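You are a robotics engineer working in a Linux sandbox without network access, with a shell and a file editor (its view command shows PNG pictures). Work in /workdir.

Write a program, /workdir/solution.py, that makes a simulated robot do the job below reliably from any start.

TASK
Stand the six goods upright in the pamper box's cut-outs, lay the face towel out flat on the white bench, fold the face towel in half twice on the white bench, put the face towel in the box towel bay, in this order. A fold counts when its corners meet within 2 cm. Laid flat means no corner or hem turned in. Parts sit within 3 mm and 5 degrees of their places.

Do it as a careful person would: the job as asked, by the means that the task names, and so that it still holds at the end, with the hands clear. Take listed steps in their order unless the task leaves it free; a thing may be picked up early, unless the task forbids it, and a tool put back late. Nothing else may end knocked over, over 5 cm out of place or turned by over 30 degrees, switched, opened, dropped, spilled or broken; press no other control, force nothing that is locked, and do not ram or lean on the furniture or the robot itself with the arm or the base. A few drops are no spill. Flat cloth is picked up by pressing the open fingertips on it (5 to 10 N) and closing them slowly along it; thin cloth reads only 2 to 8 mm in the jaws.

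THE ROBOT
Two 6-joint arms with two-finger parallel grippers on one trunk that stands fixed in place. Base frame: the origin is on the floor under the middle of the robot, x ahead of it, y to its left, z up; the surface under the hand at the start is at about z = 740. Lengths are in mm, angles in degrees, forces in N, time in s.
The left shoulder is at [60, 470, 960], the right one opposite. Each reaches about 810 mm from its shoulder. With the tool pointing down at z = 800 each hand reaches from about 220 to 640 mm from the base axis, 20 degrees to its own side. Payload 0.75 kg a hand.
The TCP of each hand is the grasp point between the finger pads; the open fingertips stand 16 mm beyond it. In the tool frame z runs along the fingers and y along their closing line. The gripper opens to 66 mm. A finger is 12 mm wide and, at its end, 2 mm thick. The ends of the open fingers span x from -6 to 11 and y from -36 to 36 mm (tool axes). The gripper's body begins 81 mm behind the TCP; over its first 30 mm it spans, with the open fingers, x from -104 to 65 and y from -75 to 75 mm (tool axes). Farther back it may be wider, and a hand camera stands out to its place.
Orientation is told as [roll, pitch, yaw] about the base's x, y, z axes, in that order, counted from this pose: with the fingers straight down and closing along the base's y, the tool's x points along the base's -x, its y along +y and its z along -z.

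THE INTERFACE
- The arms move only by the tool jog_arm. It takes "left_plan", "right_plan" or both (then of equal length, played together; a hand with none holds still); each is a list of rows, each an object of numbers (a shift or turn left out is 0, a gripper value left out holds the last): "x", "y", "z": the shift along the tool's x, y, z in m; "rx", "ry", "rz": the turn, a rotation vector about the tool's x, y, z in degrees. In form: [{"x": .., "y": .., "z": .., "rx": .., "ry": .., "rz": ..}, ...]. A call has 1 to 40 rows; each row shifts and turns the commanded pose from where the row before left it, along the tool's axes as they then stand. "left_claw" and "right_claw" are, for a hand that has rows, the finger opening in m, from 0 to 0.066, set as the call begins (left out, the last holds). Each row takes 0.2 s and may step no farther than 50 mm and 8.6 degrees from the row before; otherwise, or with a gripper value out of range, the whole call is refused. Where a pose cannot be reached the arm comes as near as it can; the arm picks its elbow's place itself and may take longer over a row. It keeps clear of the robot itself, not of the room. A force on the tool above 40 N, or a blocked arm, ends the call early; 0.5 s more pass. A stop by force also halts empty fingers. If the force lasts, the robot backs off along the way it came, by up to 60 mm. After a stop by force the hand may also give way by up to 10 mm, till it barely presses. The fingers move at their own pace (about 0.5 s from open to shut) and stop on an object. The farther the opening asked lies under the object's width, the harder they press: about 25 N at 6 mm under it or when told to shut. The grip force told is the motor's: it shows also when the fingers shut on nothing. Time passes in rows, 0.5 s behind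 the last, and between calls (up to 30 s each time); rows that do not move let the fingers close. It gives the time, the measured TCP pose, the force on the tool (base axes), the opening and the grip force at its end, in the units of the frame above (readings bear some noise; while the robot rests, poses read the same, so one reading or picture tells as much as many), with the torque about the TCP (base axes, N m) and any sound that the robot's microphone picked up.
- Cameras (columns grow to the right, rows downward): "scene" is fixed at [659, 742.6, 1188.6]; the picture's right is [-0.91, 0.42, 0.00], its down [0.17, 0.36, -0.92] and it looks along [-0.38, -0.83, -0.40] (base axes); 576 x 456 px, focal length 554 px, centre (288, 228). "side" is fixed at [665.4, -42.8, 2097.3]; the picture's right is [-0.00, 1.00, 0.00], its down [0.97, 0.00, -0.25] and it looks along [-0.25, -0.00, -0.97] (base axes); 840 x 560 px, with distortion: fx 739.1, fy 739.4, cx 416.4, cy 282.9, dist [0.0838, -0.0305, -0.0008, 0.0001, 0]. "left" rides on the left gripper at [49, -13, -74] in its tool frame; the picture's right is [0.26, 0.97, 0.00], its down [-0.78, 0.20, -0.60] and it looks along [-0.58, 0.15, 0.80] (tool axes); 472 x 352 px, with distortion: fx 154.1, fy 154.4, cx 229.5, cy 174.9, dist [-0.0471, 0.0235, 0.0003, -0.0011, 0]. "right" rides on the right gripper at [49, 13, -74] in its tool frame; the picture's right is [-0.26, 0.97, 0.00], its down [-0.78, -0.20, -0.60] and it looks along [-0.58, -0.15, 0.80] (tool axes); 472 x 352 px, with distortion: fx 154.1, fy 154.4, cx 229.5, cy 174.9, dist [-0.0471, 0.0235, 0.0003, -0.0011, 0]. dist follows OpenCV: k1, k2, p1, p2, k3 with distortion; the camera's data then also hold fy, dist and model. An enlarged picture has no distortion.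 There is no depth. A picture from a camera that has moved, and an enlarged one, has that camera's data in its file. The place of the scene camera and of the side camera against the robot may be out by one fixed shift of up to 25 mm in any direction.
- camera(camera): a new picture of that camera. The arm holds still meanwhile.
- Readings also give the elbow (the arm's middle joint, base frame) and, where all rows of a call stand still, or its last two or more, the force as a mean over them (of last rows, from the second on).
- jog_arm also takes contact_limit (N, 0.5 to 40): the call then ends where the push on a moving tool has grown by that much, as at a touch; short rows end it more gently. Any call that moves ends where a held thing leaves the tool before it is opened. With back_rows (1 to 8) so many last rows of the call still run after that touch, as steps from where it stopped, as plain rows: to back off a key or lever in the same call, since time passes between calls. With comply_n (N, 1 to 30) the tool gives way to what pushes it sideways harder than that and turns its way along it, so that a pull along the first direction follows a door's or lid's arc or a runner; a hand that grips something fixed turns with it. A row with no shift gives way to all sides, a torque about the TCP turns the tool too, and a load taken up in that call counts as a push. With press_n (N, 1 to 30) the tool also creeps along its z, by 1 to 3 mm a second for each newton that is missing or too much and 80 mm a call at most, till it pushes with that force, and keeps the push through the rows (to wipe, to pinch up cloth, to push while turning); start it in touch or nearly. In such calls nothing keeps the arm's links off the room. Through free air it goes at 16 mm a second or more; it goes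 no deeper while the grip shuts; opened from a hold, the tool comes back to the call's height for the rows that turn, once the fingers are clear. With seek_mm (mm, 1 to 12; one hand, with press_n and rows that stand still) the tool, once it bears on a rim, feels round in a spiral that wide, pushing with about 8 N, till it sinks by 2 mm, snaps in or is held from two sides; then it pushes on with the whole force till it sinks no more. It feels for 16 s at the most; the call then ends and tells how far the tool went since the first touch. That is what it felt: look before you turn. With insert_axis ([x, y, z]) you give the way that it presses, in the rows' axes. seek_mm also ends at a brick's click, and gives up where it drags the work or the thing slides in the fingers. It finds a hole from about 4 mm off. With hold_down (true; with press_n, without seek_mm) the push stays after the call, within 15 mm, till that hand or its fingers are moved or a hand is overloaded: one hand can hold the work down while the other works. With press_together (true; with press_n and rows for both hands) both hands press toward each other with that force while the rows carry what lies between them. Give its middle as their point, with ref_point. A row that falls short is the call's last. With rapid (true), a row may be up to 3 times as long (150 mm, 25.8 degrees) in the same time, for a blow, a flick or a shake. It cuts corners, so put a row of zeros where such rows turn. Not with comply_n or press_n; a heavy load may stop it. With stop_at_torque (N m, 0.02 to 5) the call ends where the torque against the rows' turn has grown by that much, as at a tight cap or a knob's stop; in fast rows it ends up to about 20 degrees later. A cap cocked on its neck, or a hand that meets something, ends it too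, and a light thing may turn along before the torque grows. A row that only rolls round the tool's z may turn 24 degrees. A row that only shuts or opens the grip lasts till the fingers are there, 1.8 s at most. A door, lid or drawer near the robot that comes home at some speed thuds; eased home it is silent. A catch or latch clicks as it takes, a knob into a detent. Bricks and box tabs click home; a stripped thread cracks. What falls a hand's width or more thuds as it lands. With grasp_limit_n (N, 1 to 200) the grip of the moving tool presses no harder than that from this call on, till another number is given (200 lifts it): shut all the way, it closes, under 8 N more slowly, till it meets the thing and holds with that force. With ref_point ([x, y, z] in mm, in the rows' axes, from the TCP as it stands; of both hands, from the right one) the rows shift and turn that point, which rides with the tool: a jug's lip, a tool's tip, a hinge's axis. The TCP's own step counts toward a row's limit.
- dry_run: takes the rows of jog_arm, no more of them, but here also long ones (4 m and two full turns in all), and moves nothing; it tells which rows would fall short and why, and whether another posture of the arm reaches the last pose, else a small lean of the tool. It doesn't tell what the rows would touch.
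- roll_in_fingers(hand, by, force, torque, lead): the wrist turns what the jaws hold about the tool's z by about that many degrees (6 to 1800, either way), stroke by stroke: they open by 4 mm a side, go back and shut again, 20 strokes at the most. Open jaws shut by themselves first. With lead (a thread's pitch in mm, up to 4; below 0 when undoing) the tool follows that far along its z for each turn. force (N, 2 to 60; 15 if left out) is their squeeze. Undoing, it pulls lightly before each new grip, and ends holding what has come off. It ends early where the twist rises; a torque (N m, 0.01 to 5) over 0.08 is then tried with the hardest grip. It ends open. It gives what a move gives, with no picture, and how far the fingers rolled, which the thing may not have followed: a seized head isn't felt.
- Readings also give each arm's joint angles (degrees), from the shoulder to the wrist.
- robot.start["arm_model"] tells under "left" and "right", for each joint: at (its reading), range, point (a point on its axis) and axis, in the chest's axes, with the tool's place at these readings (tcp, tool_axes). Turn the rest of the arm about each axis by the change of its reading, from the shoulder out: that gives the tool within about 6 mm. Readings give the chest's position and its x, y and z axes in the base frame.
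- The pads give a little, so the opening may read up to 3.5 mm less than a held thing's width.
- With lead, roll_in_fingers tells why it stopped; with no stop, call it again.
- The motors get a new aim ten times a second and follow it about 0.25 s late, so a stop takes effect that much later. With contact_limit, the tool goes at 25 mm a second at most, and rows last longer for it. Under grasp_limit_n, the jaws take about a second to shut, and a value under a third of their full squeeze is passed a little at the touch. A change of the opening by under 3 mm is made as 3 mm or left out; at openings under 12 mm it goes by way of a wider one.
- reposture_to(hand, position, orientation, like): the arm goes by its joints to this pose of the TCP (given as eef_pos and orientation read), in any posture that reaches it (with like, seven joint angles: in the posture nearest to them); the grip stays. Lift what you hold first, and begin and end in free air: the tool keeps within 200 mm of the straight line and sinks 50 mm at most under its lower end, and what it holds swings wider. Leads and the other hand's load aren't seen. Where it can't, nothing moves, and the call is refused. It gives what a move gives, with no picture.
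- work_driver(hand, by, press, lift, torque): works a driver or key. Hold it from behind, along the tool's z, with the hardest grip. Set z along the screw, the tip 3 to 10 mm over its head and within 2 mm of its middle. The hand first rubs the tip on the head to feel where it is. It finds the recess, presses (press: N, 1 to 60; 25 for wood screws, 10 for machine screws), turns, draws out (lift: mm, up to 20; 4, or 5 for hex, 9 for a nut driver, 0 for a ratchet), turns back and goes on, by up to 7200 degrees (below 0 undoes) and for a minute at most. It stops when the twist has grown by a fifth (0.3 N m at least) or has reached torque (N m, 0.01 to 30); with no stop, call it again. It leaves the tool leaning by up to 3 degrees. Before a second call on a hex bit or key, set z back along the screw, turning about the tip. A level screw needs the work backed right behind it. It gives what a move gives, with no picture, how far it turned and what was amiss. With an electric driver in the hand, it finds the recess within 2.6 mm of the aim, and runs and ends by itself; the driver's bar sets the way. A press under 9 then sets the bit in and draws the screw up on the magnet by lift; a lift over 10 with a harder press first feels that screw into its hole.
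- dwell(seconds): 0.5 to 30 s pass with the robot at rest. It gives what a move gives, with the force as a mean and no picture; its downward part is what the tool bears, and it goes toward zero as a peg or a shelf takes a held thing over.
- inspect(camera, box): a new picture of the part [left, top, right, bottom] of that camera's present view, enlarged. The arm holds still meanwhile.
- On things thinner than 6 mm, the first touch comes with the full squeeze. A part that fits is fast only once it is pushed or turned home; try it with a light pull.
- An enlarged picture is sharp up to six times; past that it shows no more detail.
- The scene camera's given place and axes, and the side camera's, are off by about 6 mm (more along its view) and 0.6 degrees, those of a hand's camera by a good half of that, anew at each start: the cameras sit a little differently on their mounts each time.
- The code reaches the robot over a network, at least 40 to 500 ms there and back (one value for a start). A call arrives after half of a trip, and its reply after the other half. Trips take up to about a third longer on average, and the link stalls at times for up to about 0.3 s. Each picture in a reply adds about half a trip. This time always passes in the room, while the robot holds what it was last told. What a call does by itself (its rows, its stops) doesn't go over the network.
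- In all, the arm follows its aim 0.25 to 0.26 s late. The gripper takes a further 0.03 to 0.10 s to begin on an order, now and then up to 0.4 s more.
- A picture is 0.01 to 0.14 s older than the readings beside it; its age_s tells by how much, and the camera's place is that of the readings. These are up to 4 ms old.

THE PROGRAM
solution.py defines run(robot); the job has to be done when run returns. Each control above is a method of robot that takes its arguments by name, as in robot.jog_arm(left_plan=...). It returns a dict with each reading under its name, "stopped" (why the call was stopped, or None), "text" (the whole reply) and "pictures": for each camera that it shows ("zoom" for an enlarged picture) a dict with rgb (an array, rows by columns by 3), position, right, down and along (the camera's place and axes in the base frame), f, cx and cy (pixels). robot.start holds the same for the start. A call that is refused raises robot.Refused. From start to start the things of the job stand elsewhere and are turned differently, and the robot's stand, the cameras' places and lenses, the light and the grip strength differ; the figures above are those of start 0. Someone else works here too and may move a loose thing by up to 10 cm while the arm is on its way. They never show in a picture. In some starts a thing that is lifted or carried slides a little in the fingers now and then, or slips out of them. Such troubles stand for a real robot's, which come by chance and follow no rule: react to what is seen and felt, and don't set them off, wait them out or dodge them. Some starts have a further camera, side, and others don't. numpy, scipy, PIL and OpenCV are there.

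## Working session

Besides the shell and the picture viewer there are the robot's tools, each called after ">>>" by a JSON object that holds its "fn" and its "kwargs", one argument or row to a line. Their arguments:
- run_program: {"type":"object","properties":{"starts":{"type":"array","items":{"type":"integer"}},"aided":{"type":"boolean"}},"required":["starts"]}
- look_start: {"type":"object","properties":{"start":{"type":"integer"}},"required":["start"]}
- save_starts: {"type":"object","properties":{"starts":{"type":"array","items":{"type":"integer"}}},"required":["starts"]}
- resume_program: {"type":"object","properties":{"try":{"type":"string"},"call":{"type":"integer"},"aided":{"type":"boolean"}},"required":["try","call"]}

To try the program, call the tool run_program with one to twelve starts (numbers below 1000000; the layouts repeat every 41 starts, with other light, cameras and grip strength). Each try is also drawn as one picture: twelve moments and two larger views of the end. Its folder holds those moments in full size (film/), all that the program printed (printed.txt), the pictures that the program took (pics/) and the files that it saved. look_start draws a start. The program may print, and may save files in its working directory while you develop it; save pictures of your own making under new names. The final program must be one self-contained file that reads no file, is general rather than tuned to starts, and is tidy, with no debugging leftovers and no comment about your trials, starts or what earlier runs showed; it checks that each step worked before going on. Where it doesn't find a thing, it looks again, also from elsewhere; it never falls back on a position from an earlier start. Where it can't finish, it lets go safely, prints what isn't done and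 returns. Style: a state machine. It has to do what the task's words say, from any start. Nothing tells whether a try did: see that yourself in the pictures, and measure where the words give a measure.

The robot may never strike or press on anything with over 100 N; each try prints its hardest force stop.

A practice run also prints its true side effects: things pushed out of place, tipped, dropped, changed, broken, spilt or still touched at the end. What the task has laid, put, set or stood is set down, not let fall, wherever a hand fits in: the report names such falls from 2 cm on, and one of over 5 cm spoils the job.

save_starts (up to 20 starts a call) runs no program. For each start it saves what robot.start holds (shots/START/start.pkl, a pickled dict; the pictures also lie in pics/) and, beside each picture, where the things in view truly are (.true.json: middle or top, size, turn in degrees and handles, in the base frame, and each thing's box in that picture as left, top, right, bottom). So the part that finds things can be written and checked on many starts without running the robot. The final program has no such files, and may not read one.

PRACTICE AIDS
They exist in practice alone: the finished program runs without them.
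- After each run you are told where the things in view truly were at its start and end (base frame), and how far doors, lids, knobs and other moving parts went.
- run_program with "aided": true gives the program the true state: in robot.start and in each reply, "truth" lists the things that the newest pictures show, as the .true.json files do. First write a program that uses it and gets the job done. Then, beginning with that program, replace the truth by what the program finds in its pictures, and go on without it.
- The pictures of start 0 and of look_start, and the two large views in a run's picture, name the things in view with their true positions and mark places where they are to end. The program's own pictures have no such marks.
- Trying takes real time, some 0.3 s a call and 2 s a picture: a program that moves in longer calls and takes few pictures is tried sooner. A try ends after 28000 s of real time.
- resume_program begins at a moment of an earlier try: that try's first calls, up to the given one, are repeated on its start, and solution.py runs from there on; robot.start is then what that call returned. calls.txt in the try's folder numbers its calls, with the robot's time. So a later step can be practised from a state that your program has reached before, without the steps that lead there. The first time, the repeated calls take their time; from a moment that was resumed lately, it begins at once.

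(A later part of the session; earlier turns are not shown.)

>>> {"fn": "run_program", "kwargs": {
  "starts": [0],
  "aided": true
}}

```text
start 0: the program ran to its end; ended at 5 s after 10 calls; force stops 0; side effects: none; picture: runs/004_start0/film.png
truly, at the start (base frame, mm): pamper box middle [485.0, -47.0, 760.0], turned -107.0 degrees; lip balm middle [310.0, -234.0, 773.0], turned -150.0 degrees; guest soap middle [629.0, -286.0, 764.0], turned -65.0 degrees; salts tube middle [389.0, -354.0, 784.0], turned 130.0 degrees; butter tin middle [278.0, -389.0, 761.0], turned 138.0 degrees; bath oil bottle middle [565.0, -235.0, 781.0], turned -40.0 degrees; beeswax candle middle [472.0, -354.0, 764.0], turned -112.0 degrees; face towel middle [387.0, 321.0, 762.0], its own corners [[456.0, 363.0, 767.0], [410.0, 280.0, 742.0], [455.0, 287.0, 743.0], [296.0, 423.0, 743.0]], 23% lying open; white bench top [540.0, 60.0, 740.0], turned -90.0 degrees; box towel bay top [423.0, -28.0, 744.0], turned -107.0 degrees
truly, at the end (base frame, mm): pamper box middle [485.0, -47.0, 760.0], turned -107.0 degrees; lip balm middle [310.0, -234.0, 773.0], turned -150.0 degrees; guest soap middle [629.0, -286.0, 764.0], turned -65.0 degrees; salts tube middle [389.0, -354.0, 784.0], turned 130.0 degrees; butter tin middle [278.0, -389.0, 761.0], turned 138.0 degrees; bath oil bottle middle [565.0, -235.0, 781.0], turned -40.0 degrees; beeswax candle middle [472.0, -354.0, 764.0], turned -112.0 degrees; face towel middle [387.0, 321.0, 762.0], its own corners [[456.0, 363.0, 767.0], [410.0, 280.0, 742.0], [455.0, 287.0, 743.0], [296.0, 423.0, 743.0]], 23% lying open; white bench top [540.0, 60.0, 740.0], turned -90.0 degrees; box towel bay top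 [423.0, -28.0, 744.0], turned -107.0 degrees
e from here)', 'left hand would fall short': 'row 1 (row 1: the arm is stretched; short by 396.0 mm and 0.0 degrees; no clear posture reaches the last pose from here)', 'truth': [{'name': 'pamper box', 'centre': [485.0, -47.0, 760.0], 'size': [200.0, 330.0, 40.0], 'yaw': -107.0, 'tilt': 0, 'foot_top_z': [740.0, 780.0]}, {'name': 'lip balm', 'centre': [310.0, -234.0, 773.0], 'size': [19.0, 19.0, 66.0], 'yaw': -150.0, 'tilt': 0, 'foot_top_z': [740.0, 806.0]}, {'name': 'guest soap', 'centre': [629.0, -286.0, 764.0], 'size': [58.0, 24.0, 48.0], 'yaw': -65.0, 'tilt': 0, 'foot_top_z': [740.0, 788.0]}, {'name': 'salts tube', 'centre': [389.0, -354.0, 784.0], 'size': [28.0, 28.0, 88.0], 'yaw': 130.0, 'tilt': 0, 'foot_top_z': [740.0, 828.0]}, {'name': 'butter tin', 'centre': [278.0, -389.0, 761.0], 'size': [50.0, 50.0, 42.0], 'yaw': 138.0, 'tilt': 0, 'foot_top_z': [740.0, 782.0]}, {'name': 'bath oil bottle', 'centre': [565.0, -235.0, 781.0], 'size': [32.0, 32.0, 82.0], 'yaw': -40.0, 'tilt': 0, 'foot_top_z': [740.0, 822.0]}, {'name': 'beeswax candle', 'centre': [472.0, -354.0, 764.0], 'size': [51.0, 44.0, 48.0], 'yaw': -112.0, 'tilt': 0, 'foot_top_z': [740.0, 788.0]}, {'name': 'face towel', 'centre': [387.0, 321.0, 762.0], 'corners': [[455.0, 287.0, 743.0], [423.0, 390.0, 764.0], [296.0, 423.0, 743.0], [359.0, 216.0, 746.0]], 'top_z': 799.0, 'own_corners': [[456.0, 363.0, 767.0], [410.0, 280.0, 742.0], [455.0, 287.0, 743.0], [296.0, 423.0, 743.0]], 'lies_open': 0.23}, {'name': 'white bench', 'top': [540.0, 60.0, 740.0], 'size': [1380.0, 680.0], 'yaw': -90.0}, {'name': 'box towel bay', 'top': [423.0, -28.0, 744.0], 'size': [192.0, 192.0], 'yaw': -107.0}], 'pictures': {}}
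0.4779503345489502 taken
1.116694450378418 clock: 4.9
left_eef_pos: [326.8, 133.1, 937.6]
left_orientation: [0.1, 0.2, -0.1]
left_contact_force: [0.5, 1.0, 2.0]
left_mean force: [-0.06, 0.81, 2.86]
left_wrist_torque: [0.08, 0.16, 0.05]
left_gripper_width: 0.0
left_grip_force: 19.8
left_joint angles: [51.6, 17.1, 0.0, 90.7, 0.1, 72.4, 51.5]
left_elbow: [150.1, 356.2, 1229.1]
right_eef_pos: [355.4, -218.5, 1050.8]
right_orientation: [-0.4, 0.6, 0.1]
right_contact_force: [1.7, -0.1, 1.4]
right_mean force: [0.95, 0.79, 1.34]
right_wrist_torque: [-0.15, 0.11, 0.03]
right_gripper_width: 65.9
right_grip_force: 0.1
right_joint angles: [40.4, 6.1, 0.0, 84.2, 0.1, 90.5, 40.2]
right_elbow: [129.1, -411.0, 1252.1]
chest position: [0.1, -0.0, 960.0]
chest axes: [[1.0, 0.0, 0.0], [0.0, 1.0, 0.0], [0.0, 0.0, 1.0]]
```

>>> {"fn": "save_starts", "kwargs": {
  "starts": [1000,2001,30002,400003,512345,654321,777777,888881,900004,999999]
}}

```text
shots/1000: start.pkl, pics/000_scene.true.json, pics/000_right.true.json, pics/000_left.true.json, pics/000_side.true.json
shots/2001: start.pkl, pics/000_scene.true.json, pics/000_right.true.json, pics/000_left.true.json, pics/000_side.true.json
shots/30002: start.pkl, pics/000_scene.true.json, pics/000_right.true.json, pics/000_left.true.json, pics/000_side.true.json
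shots/400003: start.pkl, pics/000_scene.true.json, pics/000_right.true.json, pics/000_left.true.json, pics/000_side.true.json
shots/512345: start.pkl, pics/000_scene.true.json, pics/000_right.true.json, pics/000_left.true.json, pics/000_side.true.json
shots/654321: start.pkl, pics/000_scene.true.json, pics/000_right.true.json, pics/000_left.true.json, pics/000_side.true.json
shots/777777: start.pkl, pics/000_scene.true.json, pics/000_right.true.json, pics/000_left.true.json, pics/000_side.true.json
shots/888881: start.pkl, pics/000_scene.true.json, pics/000_right.true.json, pics/000_left.true.json, pics/000_side.true.json
shots/900004: start.pkl, pics/000_scene.true.json, pics/000_right.true.json, pics/000_left.true.json, pics/000_side.true.json
shots/999999: start.pkl, pics/000_scene.true.json, pics/000_right.true.json, pics/000_left.true.json, pics/000_side.true.json
```

```bash
cd /workdir; ls runs/004_start0 runs/004_start0/*; cat runs/004_start0/calls.txt; cut -c1-600 runs/004_start0/printed.txt | head -90
```

```text
runs/004_start0/calls.txt
runs/004_start0/film.png
runs/004_start0/printed.txt
runs/004_start0/solution.py

runs/004_start0:
calls.txt
film
film.png
pics
printed.txt
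solution.py

runs/004_start0/film:
00_0s.png
01_0s.png
02_0s.png
03_0s.png
04_0s.png
05_0s.png
06_5s.png
07_5s.png
08_5s.png
09_5s.png
10_5s.png
11_5s.png

runs/004_start0/pics:
000_left.json
000_left.png
000_right.json
000_right.png
000_scene.json
000_scene.png
000_side.json
000_side.png
001_zoom.json
001_zoom.png
002_zoom.json
002_zoom.png
003_zoom.json
003_zoom.png
004_zoom.json
004_zoom.png
005_zoom.json
005_zoom.png
009_left.json
009_left.png
1 0.1 s inspect
2 0.1 s inspect
3 0.3 s inspect
4 0.4 s inspect
5 0.5 s inspect
6 1.6 s jog_arm
7 3.2 s jog_arm
8 3.3 s dry_run
9 3.3 s camera
10 4.9 s dwell
['Refused', 'start']
/workdir/runs/004_start0 3.13.15 (main, Aug  5 2026, 12:25:43) [GCC 15.3.0]
dict_keys(['stopped', 'text', 'clock', 'left_eef_pos', 'left_orientation', 'left_contact_force', 'left_wrist_torque', 'left_gripper_width', 'left_grip_force', 'left_joint angles', 'left_elbow', 'right_eef_pos', 'right_orientation', 'right_contact_force', 'right_wrist_torque', 'right_gripper_width', 'right_grip_force', 'right_joint angles', 'right_elbow', 'chest position', 'chest axes', 'truth', 'pictures', 'arm_model'])
[{'name': 'pamper box', 'centre': [485.0, -47.0, 760.0], 'size': [200.0, 330.0, 40.0], 'yaw': -107.0, 'tilt': 0, 'foot_top_z': [740.0, 780.0]}, {'name': 'lip balm', 'centre': [310.0, -234.0, 773.0], 'size': [19.0, 19.0, 66.0], 'yaw': -150.0, 'tilt': 0, 'foot_top_z': [740.0, 806.0]}, {'name': 'guest soap', 'centre': [629.0, -286.0, 764.0], 'size': [58.0, 24.0, 48.0], 'yaw': -65.0, 'tilt': 0, 'foot_top_z': [740.0, 788.0]}, {'name': 'salts tube', 'centre': [389.0, -354.0, 784.0], 'size': [28.0, 28.0, 88.0], 'yaw': 130.0, 'tilt': 0, 'foot_top_z': [740.0, 828.0]}, {'name': 'butter tin', 'centre': [
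0.9467282295227051 5.17 times; it has an f, cx and cy of its own {'zoom': {'position': array([ 665.4,  -42.8, 2097.3]), 'right': array([-0.0031,  1.    ,  0.    ]), 'down': array([ 0.9673,  0.003 , -0.2538]), 'along': array([-2.538e-01, -8.000e-04, -9.673e-01]), 'f': 3824.6, 'cx': 504.4, 'cy': -501.1, 'age_s': 0.033, 'rgb': (564, 840, 3)}}
2.4989168643951416 1.91 times; it has an f, cx and cy of its own {'zoom': {'position': array([ 307.5, -206. , 1125.4]), 'right': array([ 0.2548,  0.9669, -0.0093]), 'down': array([ 0.7831, -0.2007,  0.5886]), 'along': array([ 0.5674, -0.1574, -0.8083]), 'f': 293.7, 'cx': 292.8, 'cy': 263.2, 'age_s': 0.046, 'rgb': (351, 472, 3)}}
1.0673956871032715 clock: 1.6
left_eef_pos: [326.9, 132.2, 938.9]
left_orientation: [0.0, 0.2, -0.2]
left_contact_force: [0.2, 0.2, 3.7]
left_wrist_torque: [0.16, 0.08, 0.01]
left_gripper_width: 65.9
left_grip_force: 0.1
left_joint angles: [51.6, 17.0, 0.0, 90.6, 0.2, 72.5, 51.3]
left_elbow: [149.8, 356.8, 1230.1]
right_eef_pos: [355.5, -218.5, 1050.9]
right_orientation: [-0.4, 0.6, 0.1]
right_contact_force: [0.6, 1.5, 0.8]
right_wrist_torque: [-0.14, 0.19, -0.01]
right_gripper_width: 65.9
right_grip_force: 0.1
right_joint angles: [40.4, 6.1, 0.0, 84.2, 0.1, 90.5, 40.2]
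right_elbow: [129.1, -411.0, 1252.1]
left joints allow a turn about the tool's z of: [220.0, -120.0]
chest position: [0.1, -0.0, 960.0]
chest axes: [[1.0, 0.0, 0.0], [0.0, 1.0, 0.0], [0.0, 0.0, 1.0]] dict_keys(['stopped', 'text', 'clock', 'left_eef_pos', 'left_orientation', 'left_contact_force', 'left_wrist_torque', 'left_gripper_width', 'left_grip_force', 'left_joint angles', 'left_elbow', 'right_eef_pos', 'right_orientation', 'right_contact_force', 'right_wrist_torque', 'right_gripper_width', 'right_grip_force', 'right_joint angles', 'right_elbow', "left joints allow a turn about the tool's z of", 'chest position', 'chest axes', 'truth', 'pictures']) []
[{'name': 'pamper box', 'centre': [485.0, -47.0, 760.0], 'size': [200.0, 330.0, 40.0], 'yaw': -107.0, 'tilt': 0, 'foot_top_z': [740.0, 780.0]}, {'name': 'lip balm', 'centre': [310.0, -234.0, 773.0], 'size': [19.0, 19.0, 66.0], 'yaw': -150.0, 'tilt': 0, 'foot_top_z': [740.0, 806.0]}, {'name': 'guest soap', 'centre': [629.0, -286.0, 764.0], 'size': [58.0, 24.0, 48.0], 'yaw': -65.0, 'tilt': 0, 'foot_top_z': [740.0, 788.0]}, {'name': 'salts tube', 'centre': [389.0, -354.0, 784.0], 'size': [28.0, 28.0, 88.0], 'yaw': 130.0, 'tilt': 0, 'foot_top_z': [740.0, 828.0]}, {'name': 'butter tin', 'centre': [
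1.182126760482788 clock: 3.2
left_eef_pos: [326.9, 133.0, 938.0]
left_orientation: [0.1, 0.1, -0.1]
left_contact_force: [-0.6, 0.1, 2.9]
left_mean force: [0.07, 0.19, 3.54]
left_wrist_torque: [0.08, 0.16, 0.03]
left_gripper_width: 0.0
left_grip_force: 19.6
left_joint angles: [51.6, 17.1, 0.0, 90.7, 0.1, 72.4, 51.5]
left_elbow: [150.1, 356.2, 1229.1]
right_eef_pos: [355.5, -218.5, 1050.9]
right_orientation: [-0.4, 0.6, 0.1]
right_contact_force: [1.3, 0.3, 2.2]
right_mean force: [1.06, 0.82, 1.16]
right_wrist_torque: [-0.16, 0.11, -0.04]
right_gripper_width: 65.9
right_grip_force: 0.0
right_joint angles: [40.4, 6.1, 0.0, 84.2, 0.1, 90.5, 40.2]
right_elbow: [129.1, -411.0, 1252.1]
left joints allow a turn about the tool's z of: [220.0, -120.0]
chest position: [0.1, -0.0, 960.0]
chest axes: [[1.0, 0.0, 0.0], [0.0, 1.0, 0.0], [0.0, 0.0, 1.0]]
0.16518330574035645 {'stopped': None, 'text': 'left hand would fall short: row 1 (row 1: the arm is stretched; short by 396.0 mm and 0.0 degrees; no clear posture reaches the last pose from here)', 'left hand would fall short': 'row 1 (row 1: the arm is stretched; short by 396.0 mm and 0.0 degrees; no clear posture reaches the last pose from here)', 'truth': [{'name': 'pamper box', 'centre': [485.0, -47.0, 760.0], 'size': [200.0, 330.0, 40.0], 'yaw': -107.0, 'tilt': 0, 'foot_top_z': [740.0, 780.0]}, {'name': 'lip balm', 'centre': [310.0, -234.0, 773.0], 'size': [19.0, 19.0, 66.0], 'yaw': -150.
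0.4779503345489502 taken
1.116694450378418 clock: 4.9
left_eef_pos: [326.8, 133.1, 937.6]
left_orientation: [0.1, 0.2, -0.1]
left_contact_force: [0.5, 1.0, 2.0]
left_mean force: [-0.06, 0.81, 2.86]
left_wrist_torque: [0.08, 0.16, 0.05]
left_gripper_width: 0.0
left_grip_force: 19.8
left_joint angles: [51.6, 17.1, 0.0, 90.7, 0.1, 72.4, 51.5]
left_elbow: [150.1, 356.2, 1229.1]
right_eef_pos: [355.4, -218.5, 1050.8]
right_orientation: [-0.4, 0.6, 0.1]
right_contact_force: [1.7, -0.1, 1.4]
right_mean force: [0.95, 0.79, 1.34]
right_wrist_torque: [-0.15, 0.11, 0.03]
right_gripper_width: 65.9
right_grip_force: 0.1
right_joint angles: [40.4, 6.1, 0.0, 84.2, 0.1, 90.5, 40.2]
right_elbow: [129.1, -411.0, 1252.1]
chest position: [0.1, -0.0, 960.0]
chest axes: [[1.0, 0.0, 0.0], [0.0, 1.0, 0.0], [0.0, 0.0, 1.0]]
```

View /workdir/runs/004_start0/pics/001_zoom.png

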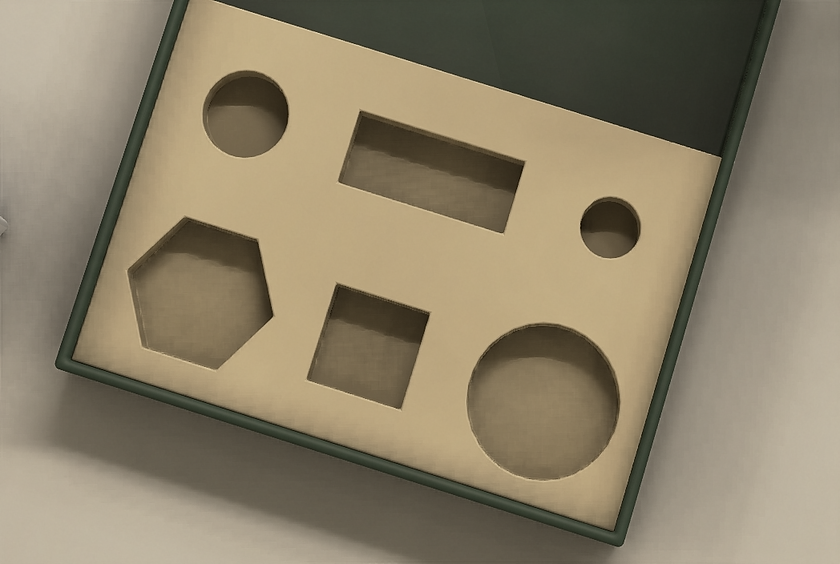

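View /workdir/runs/004_start0/pics/002_zoom.png

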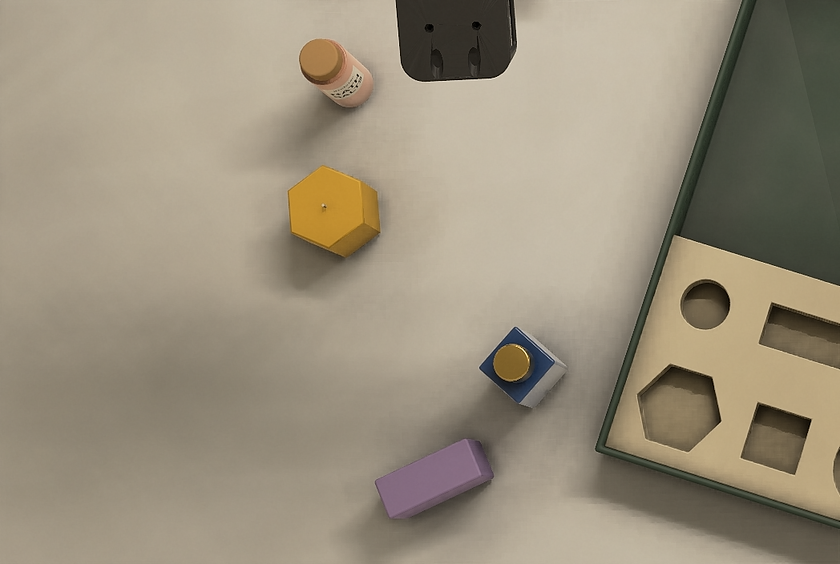

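View /workdir/runs/004_start0/pics/003_zoom.png

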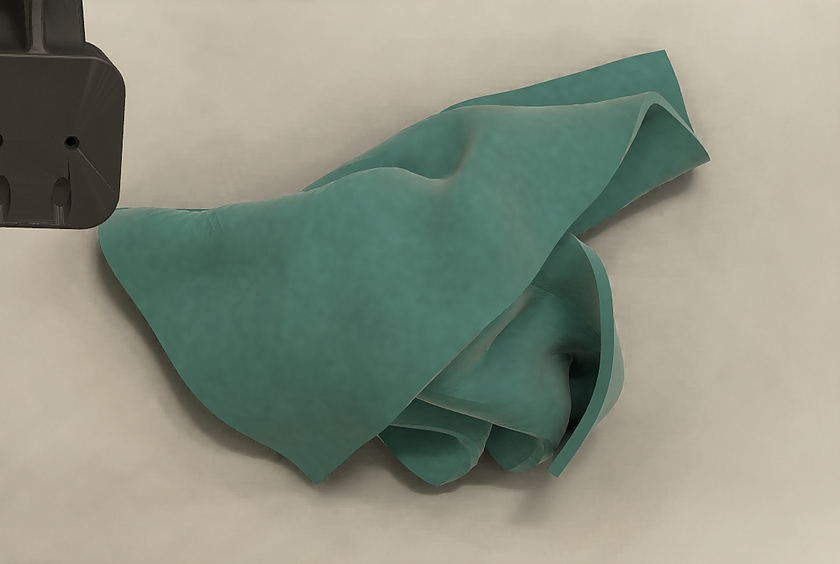

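View /workdir/runs/004_start0/pics/004_zoom.png

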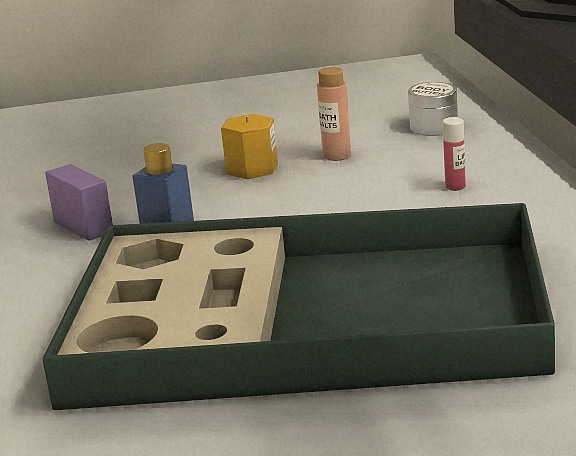

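View /workdir/runs/004_start0/pics/009_left.png

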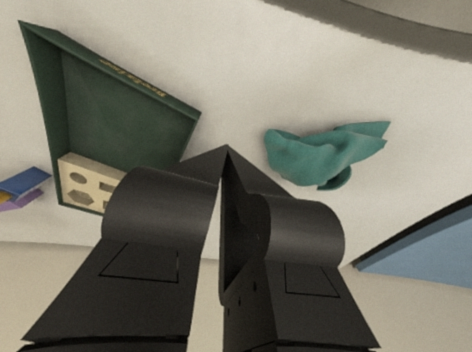

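View /workdir/runs/004_start0/film.png

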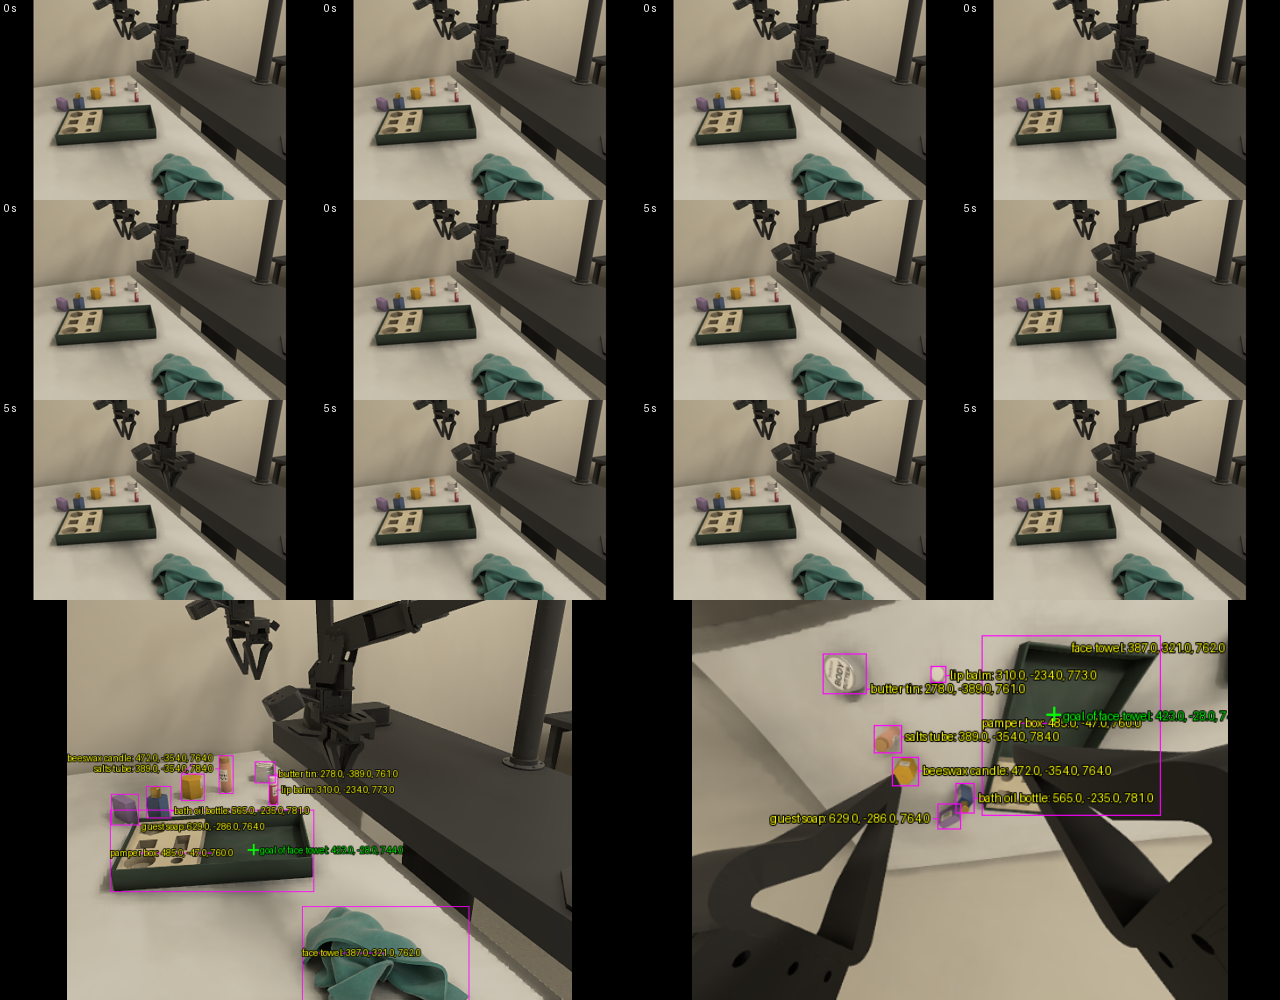

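```bash
cd /workdir
cat > dev.py <<'EOF'
import numpy as np, cv2, json, pickle, glob
def load_pic(path):
    p=json.load(open(path.replace('.png','.json')))
    for k in ('position','right','down','along','dist'):
        if k in p: p[k]=np.array(p[k],float)
    p['rgb']=cv2.imread(path)[:,:,::-1].copy()
    return p
def start(i): return pickle.load(open(f'shots/{i}/start.pkl','rb'))
def truth(i):
    T={}
    for f in glob.glob(f'shots/{i}/pics/*.true.json'):
        for t in json.load(open(f))['things']: T[t['name']]=t
    return T
def proj(p,X):
    X=np.asarray(X,float); d=X-p['position']
    x,y,z=d@p['right'],d@p['down'],d@p['along']
    x=x/z;y=y/z
    if 'dist' in p:
        k1,k2,p1,p2,k3=p['dist']; r2=x*x+y*y; s=1+k1*r2+k2*r2*r2+k3*r2**3
        x,y=x*s+2*p1*x*y+p2*(r2+2*x*x), y*s+p1*(r2+2*y*y)+2*p2*x*y
    return np.stack([p['f']*x+p['cx'],p.get('fy',p['f'])*y+p['cy']],-1)
def ortho(p,c,yaw,w,h,res,z):
    u,v=np.meshgrid((np.arange(int(w/res))+.5)*res-w/2,(np.arange(int(h/res))+.5)*res-h/2)
    a=np.radians(yaw); X=np.stack([c[0]+u*np.cos(a)+v*np.sin(a),c[1]+u*np.sin(a)-v*np.cos(a),np.full_like(u,z)],-1)
    q=proj(p,X).astype(np.float32)
    return cv2.remap(p['rgb'],q[...,0],q[...,1],cv2.INTER_CUBIC)
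def save(n,im): cv2.imwrite('dbg/'+n+'.png',im[:,:,::-1] if im.ndim==3 else im)
def grid(ims,n):
    ims=list(ims)
    while len(ims)%n: ims.append(np.zeros_like(ims[0]))
    return np.vstack([np.hstack(ims[j:j+n]) for j in range(0,len(ims),n)])
EOF
python3 -c "
from dev import *
p=load_pic('runs/004_start0/pics/001_zoom.png')
im=ortho(p,(485,-47),-107,260,420,0.25,770)
im=im[:840]
g=cv2.cvtColor(im,cv2.COLOR_RGB2GRAY)
save('a',im)
m=((im[...,0]>165)&(im[...,0].astype(int)-im[...,2]>45)).astype(np.uint8)
cs,h=cv2.findContours(m,cv2.RETR_CCOMP,cv2.CHAIN_APPROX_NONE)
for c in cs:
    if cv2.contourArea(c)>2000:
        r=cv2.minAreaRect(c); print(np.array(r[0])*.25-[130,210],np.array(r[1])*.25,r[2])
ims=[]
for i in range(41):
    s=start(i);T=truth(i);t=T['face towel'];p=s['pictures']['side']
    im=ortho(p,t['centre'],90,330,330,1.25,755)
    for k,c in enumerate(t['own_corners']):
        q=(int(132+(c[1]-t['centre'][1])/1.25),int(132+(c[0]-t['centre'][0])/1.25))
        cv2.putText(im,str(k),q,0,0.5,(255,0,0),2)
    cv2.putText(im,str(i),(5,20),0,0.7,(0,0,255),2)
    ims.append(im)
save('b',grid(ims,7))
"
```

```text
[   2.53567505 -103.86756897] [127.55352783 185.85076904] 89.73226165771484
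[-64.5  -73.75] [21.21320343 21.21320343] 45.0
[ -0.44903564 -73.87207031] [26.49556351 60.49526596] 89.75926971435547
[ 66.62503052 -73.99998474] [30.22881126 30.22881126] 45.0
[   2.375 -135.875] [34.75 34.25] -0.0
[  62.25 -136.  ] [53.  46.5] 0.0
[ -59.56249237 -135.8125    ] [52.14912415 52.32590103] 45.0
```

View /workdir/dbg/b.png

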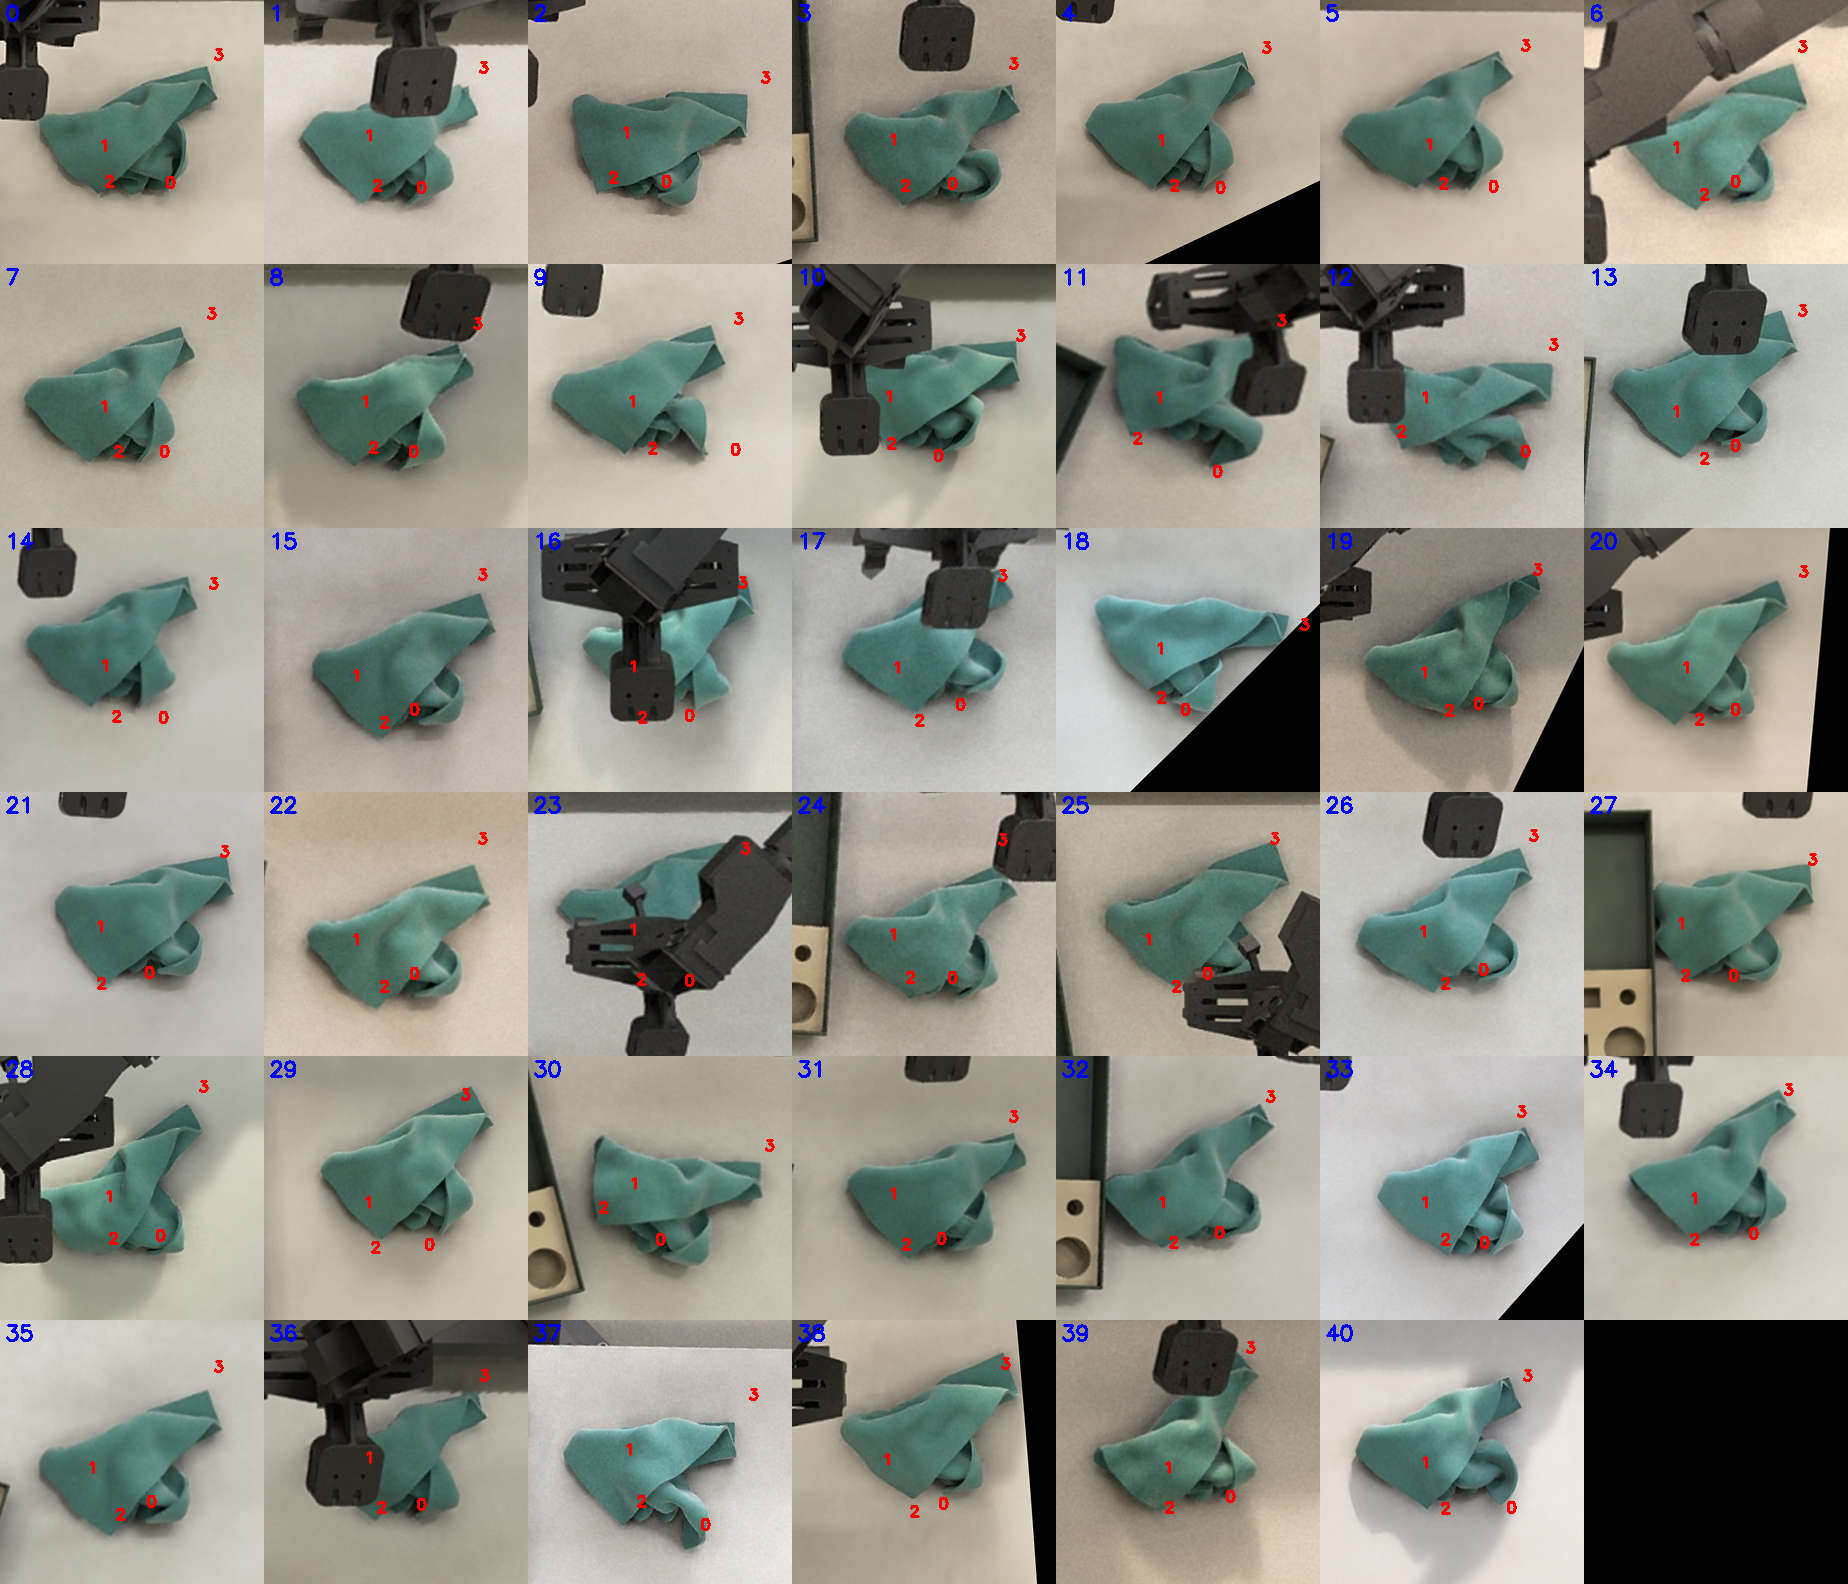

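```bash
cd /workdir; python3 -c "
from dev import *
H={'balm':(-67,68),'soap':(-3,68),'tube':(64,68),'bottle':(0,130),'candle':(60,130),'tin':(-62,130)}
for i in range(41):
    T=truth(i);b=T['pamper box'];a=np.radians(b['yaw']);c=np.array(b['centre'][:2])
    ex=np.array([np.cos(a),np.sin(a)]);ey=np.array([-np.sin(a),np.cos(a)])
    G={n.split()[-1]:t for n,t in T.items()}
    o=f'{i:2d} '
    for n,(u,v) in H.items():
        h=c+u*ex+v*ey
        o+=f\"{n[:4]} {np.hypot(*(np.array(G[n]['centre'][:2])-[60,-470])):.0f}>{np.hypot(*(h-[60,-470])):.0f}/{np.hypot(*(h-[60,470])):.0f} \"
    y=np.array(G['bay']['top'][:2])
    P=np.array([G[n]['centre'][:2] for n in H]);D=np.linalg.norm(P[:,None]-P,axis=2)+np.eye(6)*999
    print(o,f'bay {np.hypot(*(y-[60,-470])):.0f}/{np.hypot(*(y-[60,470])):.0f} mind {D.min():.0f}')
"
```

```text
 0 balm 344>691/695 soap 598>637/725 tube 349>582/761 bott 557>671/781 cand 428>625/811 tin 233>721/753  bay 572/616 mind 82
 1 balm 444>521/676 soap 238>570/625 tube 303>624/573 bott 381>536/586 cand 302>588/537 tin 448>485/638  bay 663/712 mind 64
 2 balm 421>523/699 soap 254>545/635 tube 490>575/569 bott 567>490/626 cand 535>520/567 tin 391>466/688  bay 670/664 mind 86
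 3 balm 464>708/529 soap 397>658/576 tube 564>608/628 bott 315>697/620 cand 511>655/664 tin 312>743/578  bay 577/503 mind 102
 4 balm 332>637/662 soap 347>600/715 tube 425>565/772 bott 290>651/753 cand 381>623/802 tin 606>684/704  bay 492/656 mind 86
 5 balm 455>714/616 soap 336>670/662 tube 351>627/713 bott 654>715/707 cand 336>679/750 tin 426>755/666  bay 577/583 mind 69
 6 balm 456>676/624 soap 303>630/671 tube 402>585/722 bott 480>674/716 cand 287>636/759 tin 201>716/674  bay 541/592 mind 76
 7 balm 457>775/654 soap 450>729/692 tube 380>684/736 bott 572>772/743 cand 388>735/780 tin 273>814/708  bay 637/596 mind 71
 8 balm 429>665/668 soap 630>628/720 tube 229>596/776 bott 440>680/759 cand 504>653/807 tin 379>712/710  bay 519/658 mind 75
 9 balm 450>731/723 soap 356>707/777 tube 502>687/835 bott 581>765/814 cand 312>748/863 tin 600>786/764  bay 582/719 mind 86
10 balm 247>553/612 soap 320>609/566 tube 540>669/522 bott 605>586/521 cand 390>642/478 tin 508>529/569  bay 683/668 mind 75
11 balm 522>701/659 soap 447>641/680 tube 274>580/708 bott 513>664/739 cand 324>611/762 tin 362>720/720  bay 603/560 mind 64
12 balm 518>567/732 soap 236>622/698 tube 370>681/668 bott 578>597/643 cand 420>652/614 tin 496>541/678  bay 698/815 mind 79
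13 balm 542>621/610 soap 268>675/567 tube 613>732/527 bott 326>647/519 cand 438>701/479 tin 441>592/564  bay 755/674 mind 81
14 balm 431>720/618 soap 361>673/660 tube 569>627/709 bott 471>716/708 cand 259>678/749 tin 379>759/669  bay 584/576 mind 110
15 balm 344>492/706 soap 412>534/650 tube 642>583/592 bott 608>494/619 cand 258>541/565 tin 332>449/676  bay 639/722 mind 76
16 balm 435>655/564 soap 356>613/619 tube 677>574/678 bott 594>661/654 cand 442>628/705 tin 368>698/603  bay 513/569 mind 97
17 balm 408>560/715 soap 214>517/764 tube 343>477/819 bott 619>564/806 cand 264>532/852 tin 344>602/760  bay 421/694 mind 80
18 balm 467>747/679 soap 280>689/698 tube 641>629/724 bott 455>714/757 cand 387>663/779 tin 467>769/740  bay 641/576 mind 94
19 balm 679>582/684 soap 317>533/729 tube 201>485/779 bott 241>574/775 cand 424>534/817 tin 297>618/734  bay 453/648 mind 60
20 balm 573>704/695 soap 479>661/738 tube 393>619/786 bott 368>707/786 cand 445>673/826 tin 219>746/747  bay 564/651 mind 77
21 balm 389>546/673 soap 332>585/616 tube 421>630/557 bott 559>541/587 cand 498>585/532 tin 334>500/645  bay 694/684 mind 66
22 balm 457>542/665 soap 408>595/621 tube 243>653/577 bott 472>568/574 cand 612>623/532 tin 322>513/621  bay 676/723 mind 68
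23 balm 426>697/607 soap 402>670/665 tube 307>648/728 bott 302>727/694 cand 496>709/748 tin 332>750/640  bay 549/630 mind 77
24 balm 643>675/580 soap 287>623/624 tube 509>572/674 bott 238>661/671 cand 583>618/713 tin 417>708/631  bay 549/542 mind 81
25 balm 516>540/587 soap 308>588/528 tube 404>641/469 bott 569>553/502 cand 639>603/446 tin 395>503/561  bay 682/596 mind 81
26 balm 628>682/566 soap 491>639/619 tube 422>598/676 bott 307>686/657 cand 553>652/706 tin 295>724/610  bay 542/559 mind 94
27 balm 723>702/654 soap 563>658/699 tube 504>616/749 bott 252>704/745 cand 249>669/788 tin 452>743/704  bay 562/618 mind 78
28 balm 398>612/601 soap 246>574/659 tube 327>540/721 bott 674>625/689 cand 269>598/743 tin 696>659/636  bay 467/619 mind 82
29 balm 551>805/605 soap 338>759/644 tube 506>714/689 bott 407>802/695 cand 548>765/732 tin 470>844/660  bay 667/552 mind 47
30 balm 574>665/598 soap 348>629/654 tube 284>596/713 bott 434>681/687 cand 439>654/739 tin 200>713/636  bay 519/606 mind 98
31 balm 326>735/730 soap 470>683/757 tube 416>631/791 bott 274>720/814 cand 505>676/842 tin 373>768/789  bay 610/644 mind 73
32 balm 486>689/556 soap 451>637/601 tube 555>586/652 bott 495>675/647 cand 361>632/690 tin 262>722/607  bay 562/522 mind 61
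33 balm 292>350/788 soap 224>392/730 tube 347>442/670 bott 447>354/703 cand 197>403/647 tin 659>307/761  bay 497/793 mind 59
34 balm 529>726/633 soap 283>678/673 tube 255>630/719 bott 605>719/723 cand 377>679/761 tin 287>763/687  bay 593/582 mind 90
35 balm 491>547/722 soap 266>602/685 tube 581>662/652 bott 242>578/632 cand 338>634/600 tin 285>522/670  bay 679/800 mind 72
36 balm 413>490/694 soap 321>519/631 tube 420>557/565 bott 514>469/618 cand 391>506/559 tin 503>436/680  bay 639/667 mind 80
37 balm 365>659/704 soap 465>613/746 tube 322>569/794 bott 632>658/794 cand 531>621/834 tin 417>699/756  bay 522/658 mind 97
38 balm 560>510/719 soap 358>543/659 tube 374>583/597 bott 509>494/636 cand 440>533/579 tin 297>459/696  bay 660/716 mind 86
39 balm 580>523/753 soap 436>569/706 tube 320>621/659 bott 554>533/662 cand 291>582/617 tin 338>484/710  bay 667/801 mind 77
40 balm 531>734/860 soap 308>690/890 tube 648>647/925 bott 390>735/945 cand 541>699/975 tin 388>775/918  bay 595/778 mind 79
```

```bash
cd /workdir; mkdir -p src exp; cat > exp/core0.py <<'EOF'
import time, pickle, numpy as np, cv2
from scipy.spatial.transform import Rotation as Rot
R0=np.diag([-1.,1.,-1.])
def rpy(o): return Rot.from_euler('xyz',o,degrees=True).as_matrix()@R0
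def rv(v): return Rot.from_rotvec(v,degrees=True).as_matrix()
def vr(R): return Rot.from_matrix(R).as_rotvec(degrees=True)
def tool(az,tilt=0,roll=0):
    """tool leaning so that the fingers point toward azimuth az; roll about its z"""
    return rv([0,0,az])@rv([0,-tilt,0])@R0@rv([0,0,roll])
SH={'left':np.array([60,470.,960]),'right':np.array([60,-470.,960])}
def radial(h,p): return np.degrees(np.arctan2(p[1]-SH[h][1],p[0]-SH[h][0]))
class Bot:
    def __init__(s,robot):
        s.r=robot; s.last=robot.start; s.log=[]; s.n=0
        s.cmd={h:s.pose(h) for h in SH}
    def pose(s,h): return np.array(s.last[h+'_eef_pos']),rpy(s.last[h+'_orientation'])
    def rows(s,h,way,step=40,turn=8):
        p,R=s.cmd[h]; out=[]
        for w in way:
            q,Q=np.array(w[0],float),w[1]
            st=w[2] if len(w)>2 else step
            v=vr(R.T@Q); n=int(max(1,np.ceil(np.linalg.norm(q-p)/st),np.ceil(np.linalg.norm(v)/turn)))
            for k in range(n):
                d=(R@rv(v*k/n)).T@(q-p)/n/1000
                out.append(dict(x=d[0],y=d[1],z=d[2],rx=v[0]/n,ry=v[1]/n,rz=v[2]/n))
            p,R=q,Q
        s.cmd[h]=(p,R)
        return [{k:float(v) for k,v in r.items()} for r in out]
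    def go(s,ways,step=40,turn=8,claw=None,**kw):
        P={h:s.rows(h,w,step,turn) for h,w in ways.items()}
        n=max(map(len,P.values()))
        for h in P: P[h]+=[{'x':0.}]*(n-len(P[h]))
        for k in range(0,n,40):
            a={h+'_plan':P[h][k:k+40] for h in P}
            for h,c in (claw or {}).items(): a[h+'_claw']=c/1000
            t=time.time(); c0=s.last['clock']
            s.last=s.r.jog_arm(**a,**kw); s.n+=1
            s.log.append(('go',{h:s.cmd[h] for h in P},{k:v for k,v in s.last.items() if k!='pictures'}))
            for h in P:
                p,R=s.pose(h)
                print(f"#{s.n} {h} t={s.last['clock']:.1f} ({s.last['clock']-c0:.1f}/{time.time()-t:.1f}) at {p} err {np.round(p-s.cmd[h][0],1)} {np.round(vr(R@s.cmd[h][1].T),1)} F {s.last[h+'_contact_force']} w {s.last[h+'_gripper_width']} g {s.last[h+'_grip_force']}",s.last['stopped'] or '', [l for l in s.last['text'].split('\n') if not any(x in l for x in ('eef_pos','orientation','_force','_torque','_width','joint','elbow','chest','clock','mean force'))] or '')
            if s.last['stopped']: break
        return s.last
    def move(s,h,p,R=None,claw=None,**kw):
        return s.go({h:[(p,s.cmd[h][1] if R is None else R)]},claw=None if claw is None else {h:claw},**kw)
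    def hold(s,h,n=3,claw=None,**kw):
        return s.go({h:[s.cmd[h]]*n},claw=None if claw is None else {h:claw},**kw)
    def pic(s,c,box=None):
        r=s.r.camera(camera=c) if box is None else s.r.inspect(camera=c,box=[int(x) for x in box]); s.n+=1
        p=list(r['pictures'].values())[0]
        s.log.append(('pic',c,s.n,{k:v for k,v in s.last.items() if k!='pictures'},r.get('truth')))
        s.truth={t['name']:t for t in r.get('truth',[])}
        return p
    def dump(s): pickle.dump(s.log,open('log.pkl','wb'))
def proj(p,X):
    X=np.asarray(X,float); d=X-p['position']
    x,y,z=d@p['right'],d@p['down'],d@p['along']
    x=x/z;y=y/z
    if 'dist' in p:
        k1,k2,p1,p2,k3=p['dist']; r2=x*x+y*y; s=1+k1*r2+k2*r2*r2+k3*r2**3
        x,y=x*s+2*p1*x*y+p2*(r2+2*x*x), y*s+p1*(r2+2*y*y)+2*p2*x*y
    return np.stack([p['f']*x+p['cx'],p.get('fy',p['f'])*y+p['cy']],-1)
def zbox(p,X):
    q=proj(p,X); h,w=p['rgb'].shape[:2]
    return [max(0,q[:,0].min()),max(0,q[:,1].min()),min(w,q[:,0].max()),min(h,q[:,1].max())]
EOF
cat > exp/e1.py <<'EOF'
def run(robot):
    b=Bot(robot)
    T={t['name']:t for t in robot.start['truth']}
    bx=T['pamper box'];a=np.radians(bx['yaw']);c=np.array(bx['centre'])
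    ey=np.array([-np.sin(a),np.cos(a),0]); ins=c+100*ey
    b.move('left',[300,470,1050],tool(0))
    h='right'
    az=radial(h,ins); u=np.array([np.cos(np.radians(az)),np.sin(np.radians(az)),0])
    for back,z,daz,tilt,roll in [(0,900,0,0,0),(0,850,0,0,0),(0,850,0,0,40),(0,850,0,0,-40),(0,850,0,0,90),(0,850,0,0,-90),(0,850,0,0,0),(60,900,0,0,0),(0,850,0,20,0),(0,850,0,40,0),(0,850,30,30,0),(0,850,-30,30,0),(0,850,0,0,0),(0,850,0,-15,0),(100,980,0,-20,0),(0,850,0,0,0)]:
        p=ins-back*u; p[2]=z
        b.move(h,p,tool(az+daz,tilt,roll))
        b.hold(h,3)
        b.pic(h)
    b.pic('side',zbox(robot.start['pictures']['side'],[p+[i,j,k] for i in(-150,150) for j in (-150,150) for k in (0,100)]))
    b.pic('scene',zbox(robot.start['pictures']['scene'],[p+[i,j,k] for i in(-80,80) for j in (-80,80) for k in (-50,200)]))
    for k in range(8): b.move(h,b.cmd[h][0]+[1,0,0])
    for k in range(8): b.move(h,b.cmd[h][0]+[-1,0,0])
    for k in range(8): b.move(h,b.cmd[h][0]+[0,0,-1])
    b.dump()
EOF
cat exp/core0.py exp/e1.py > solution.py
```

```text
(no output)
```

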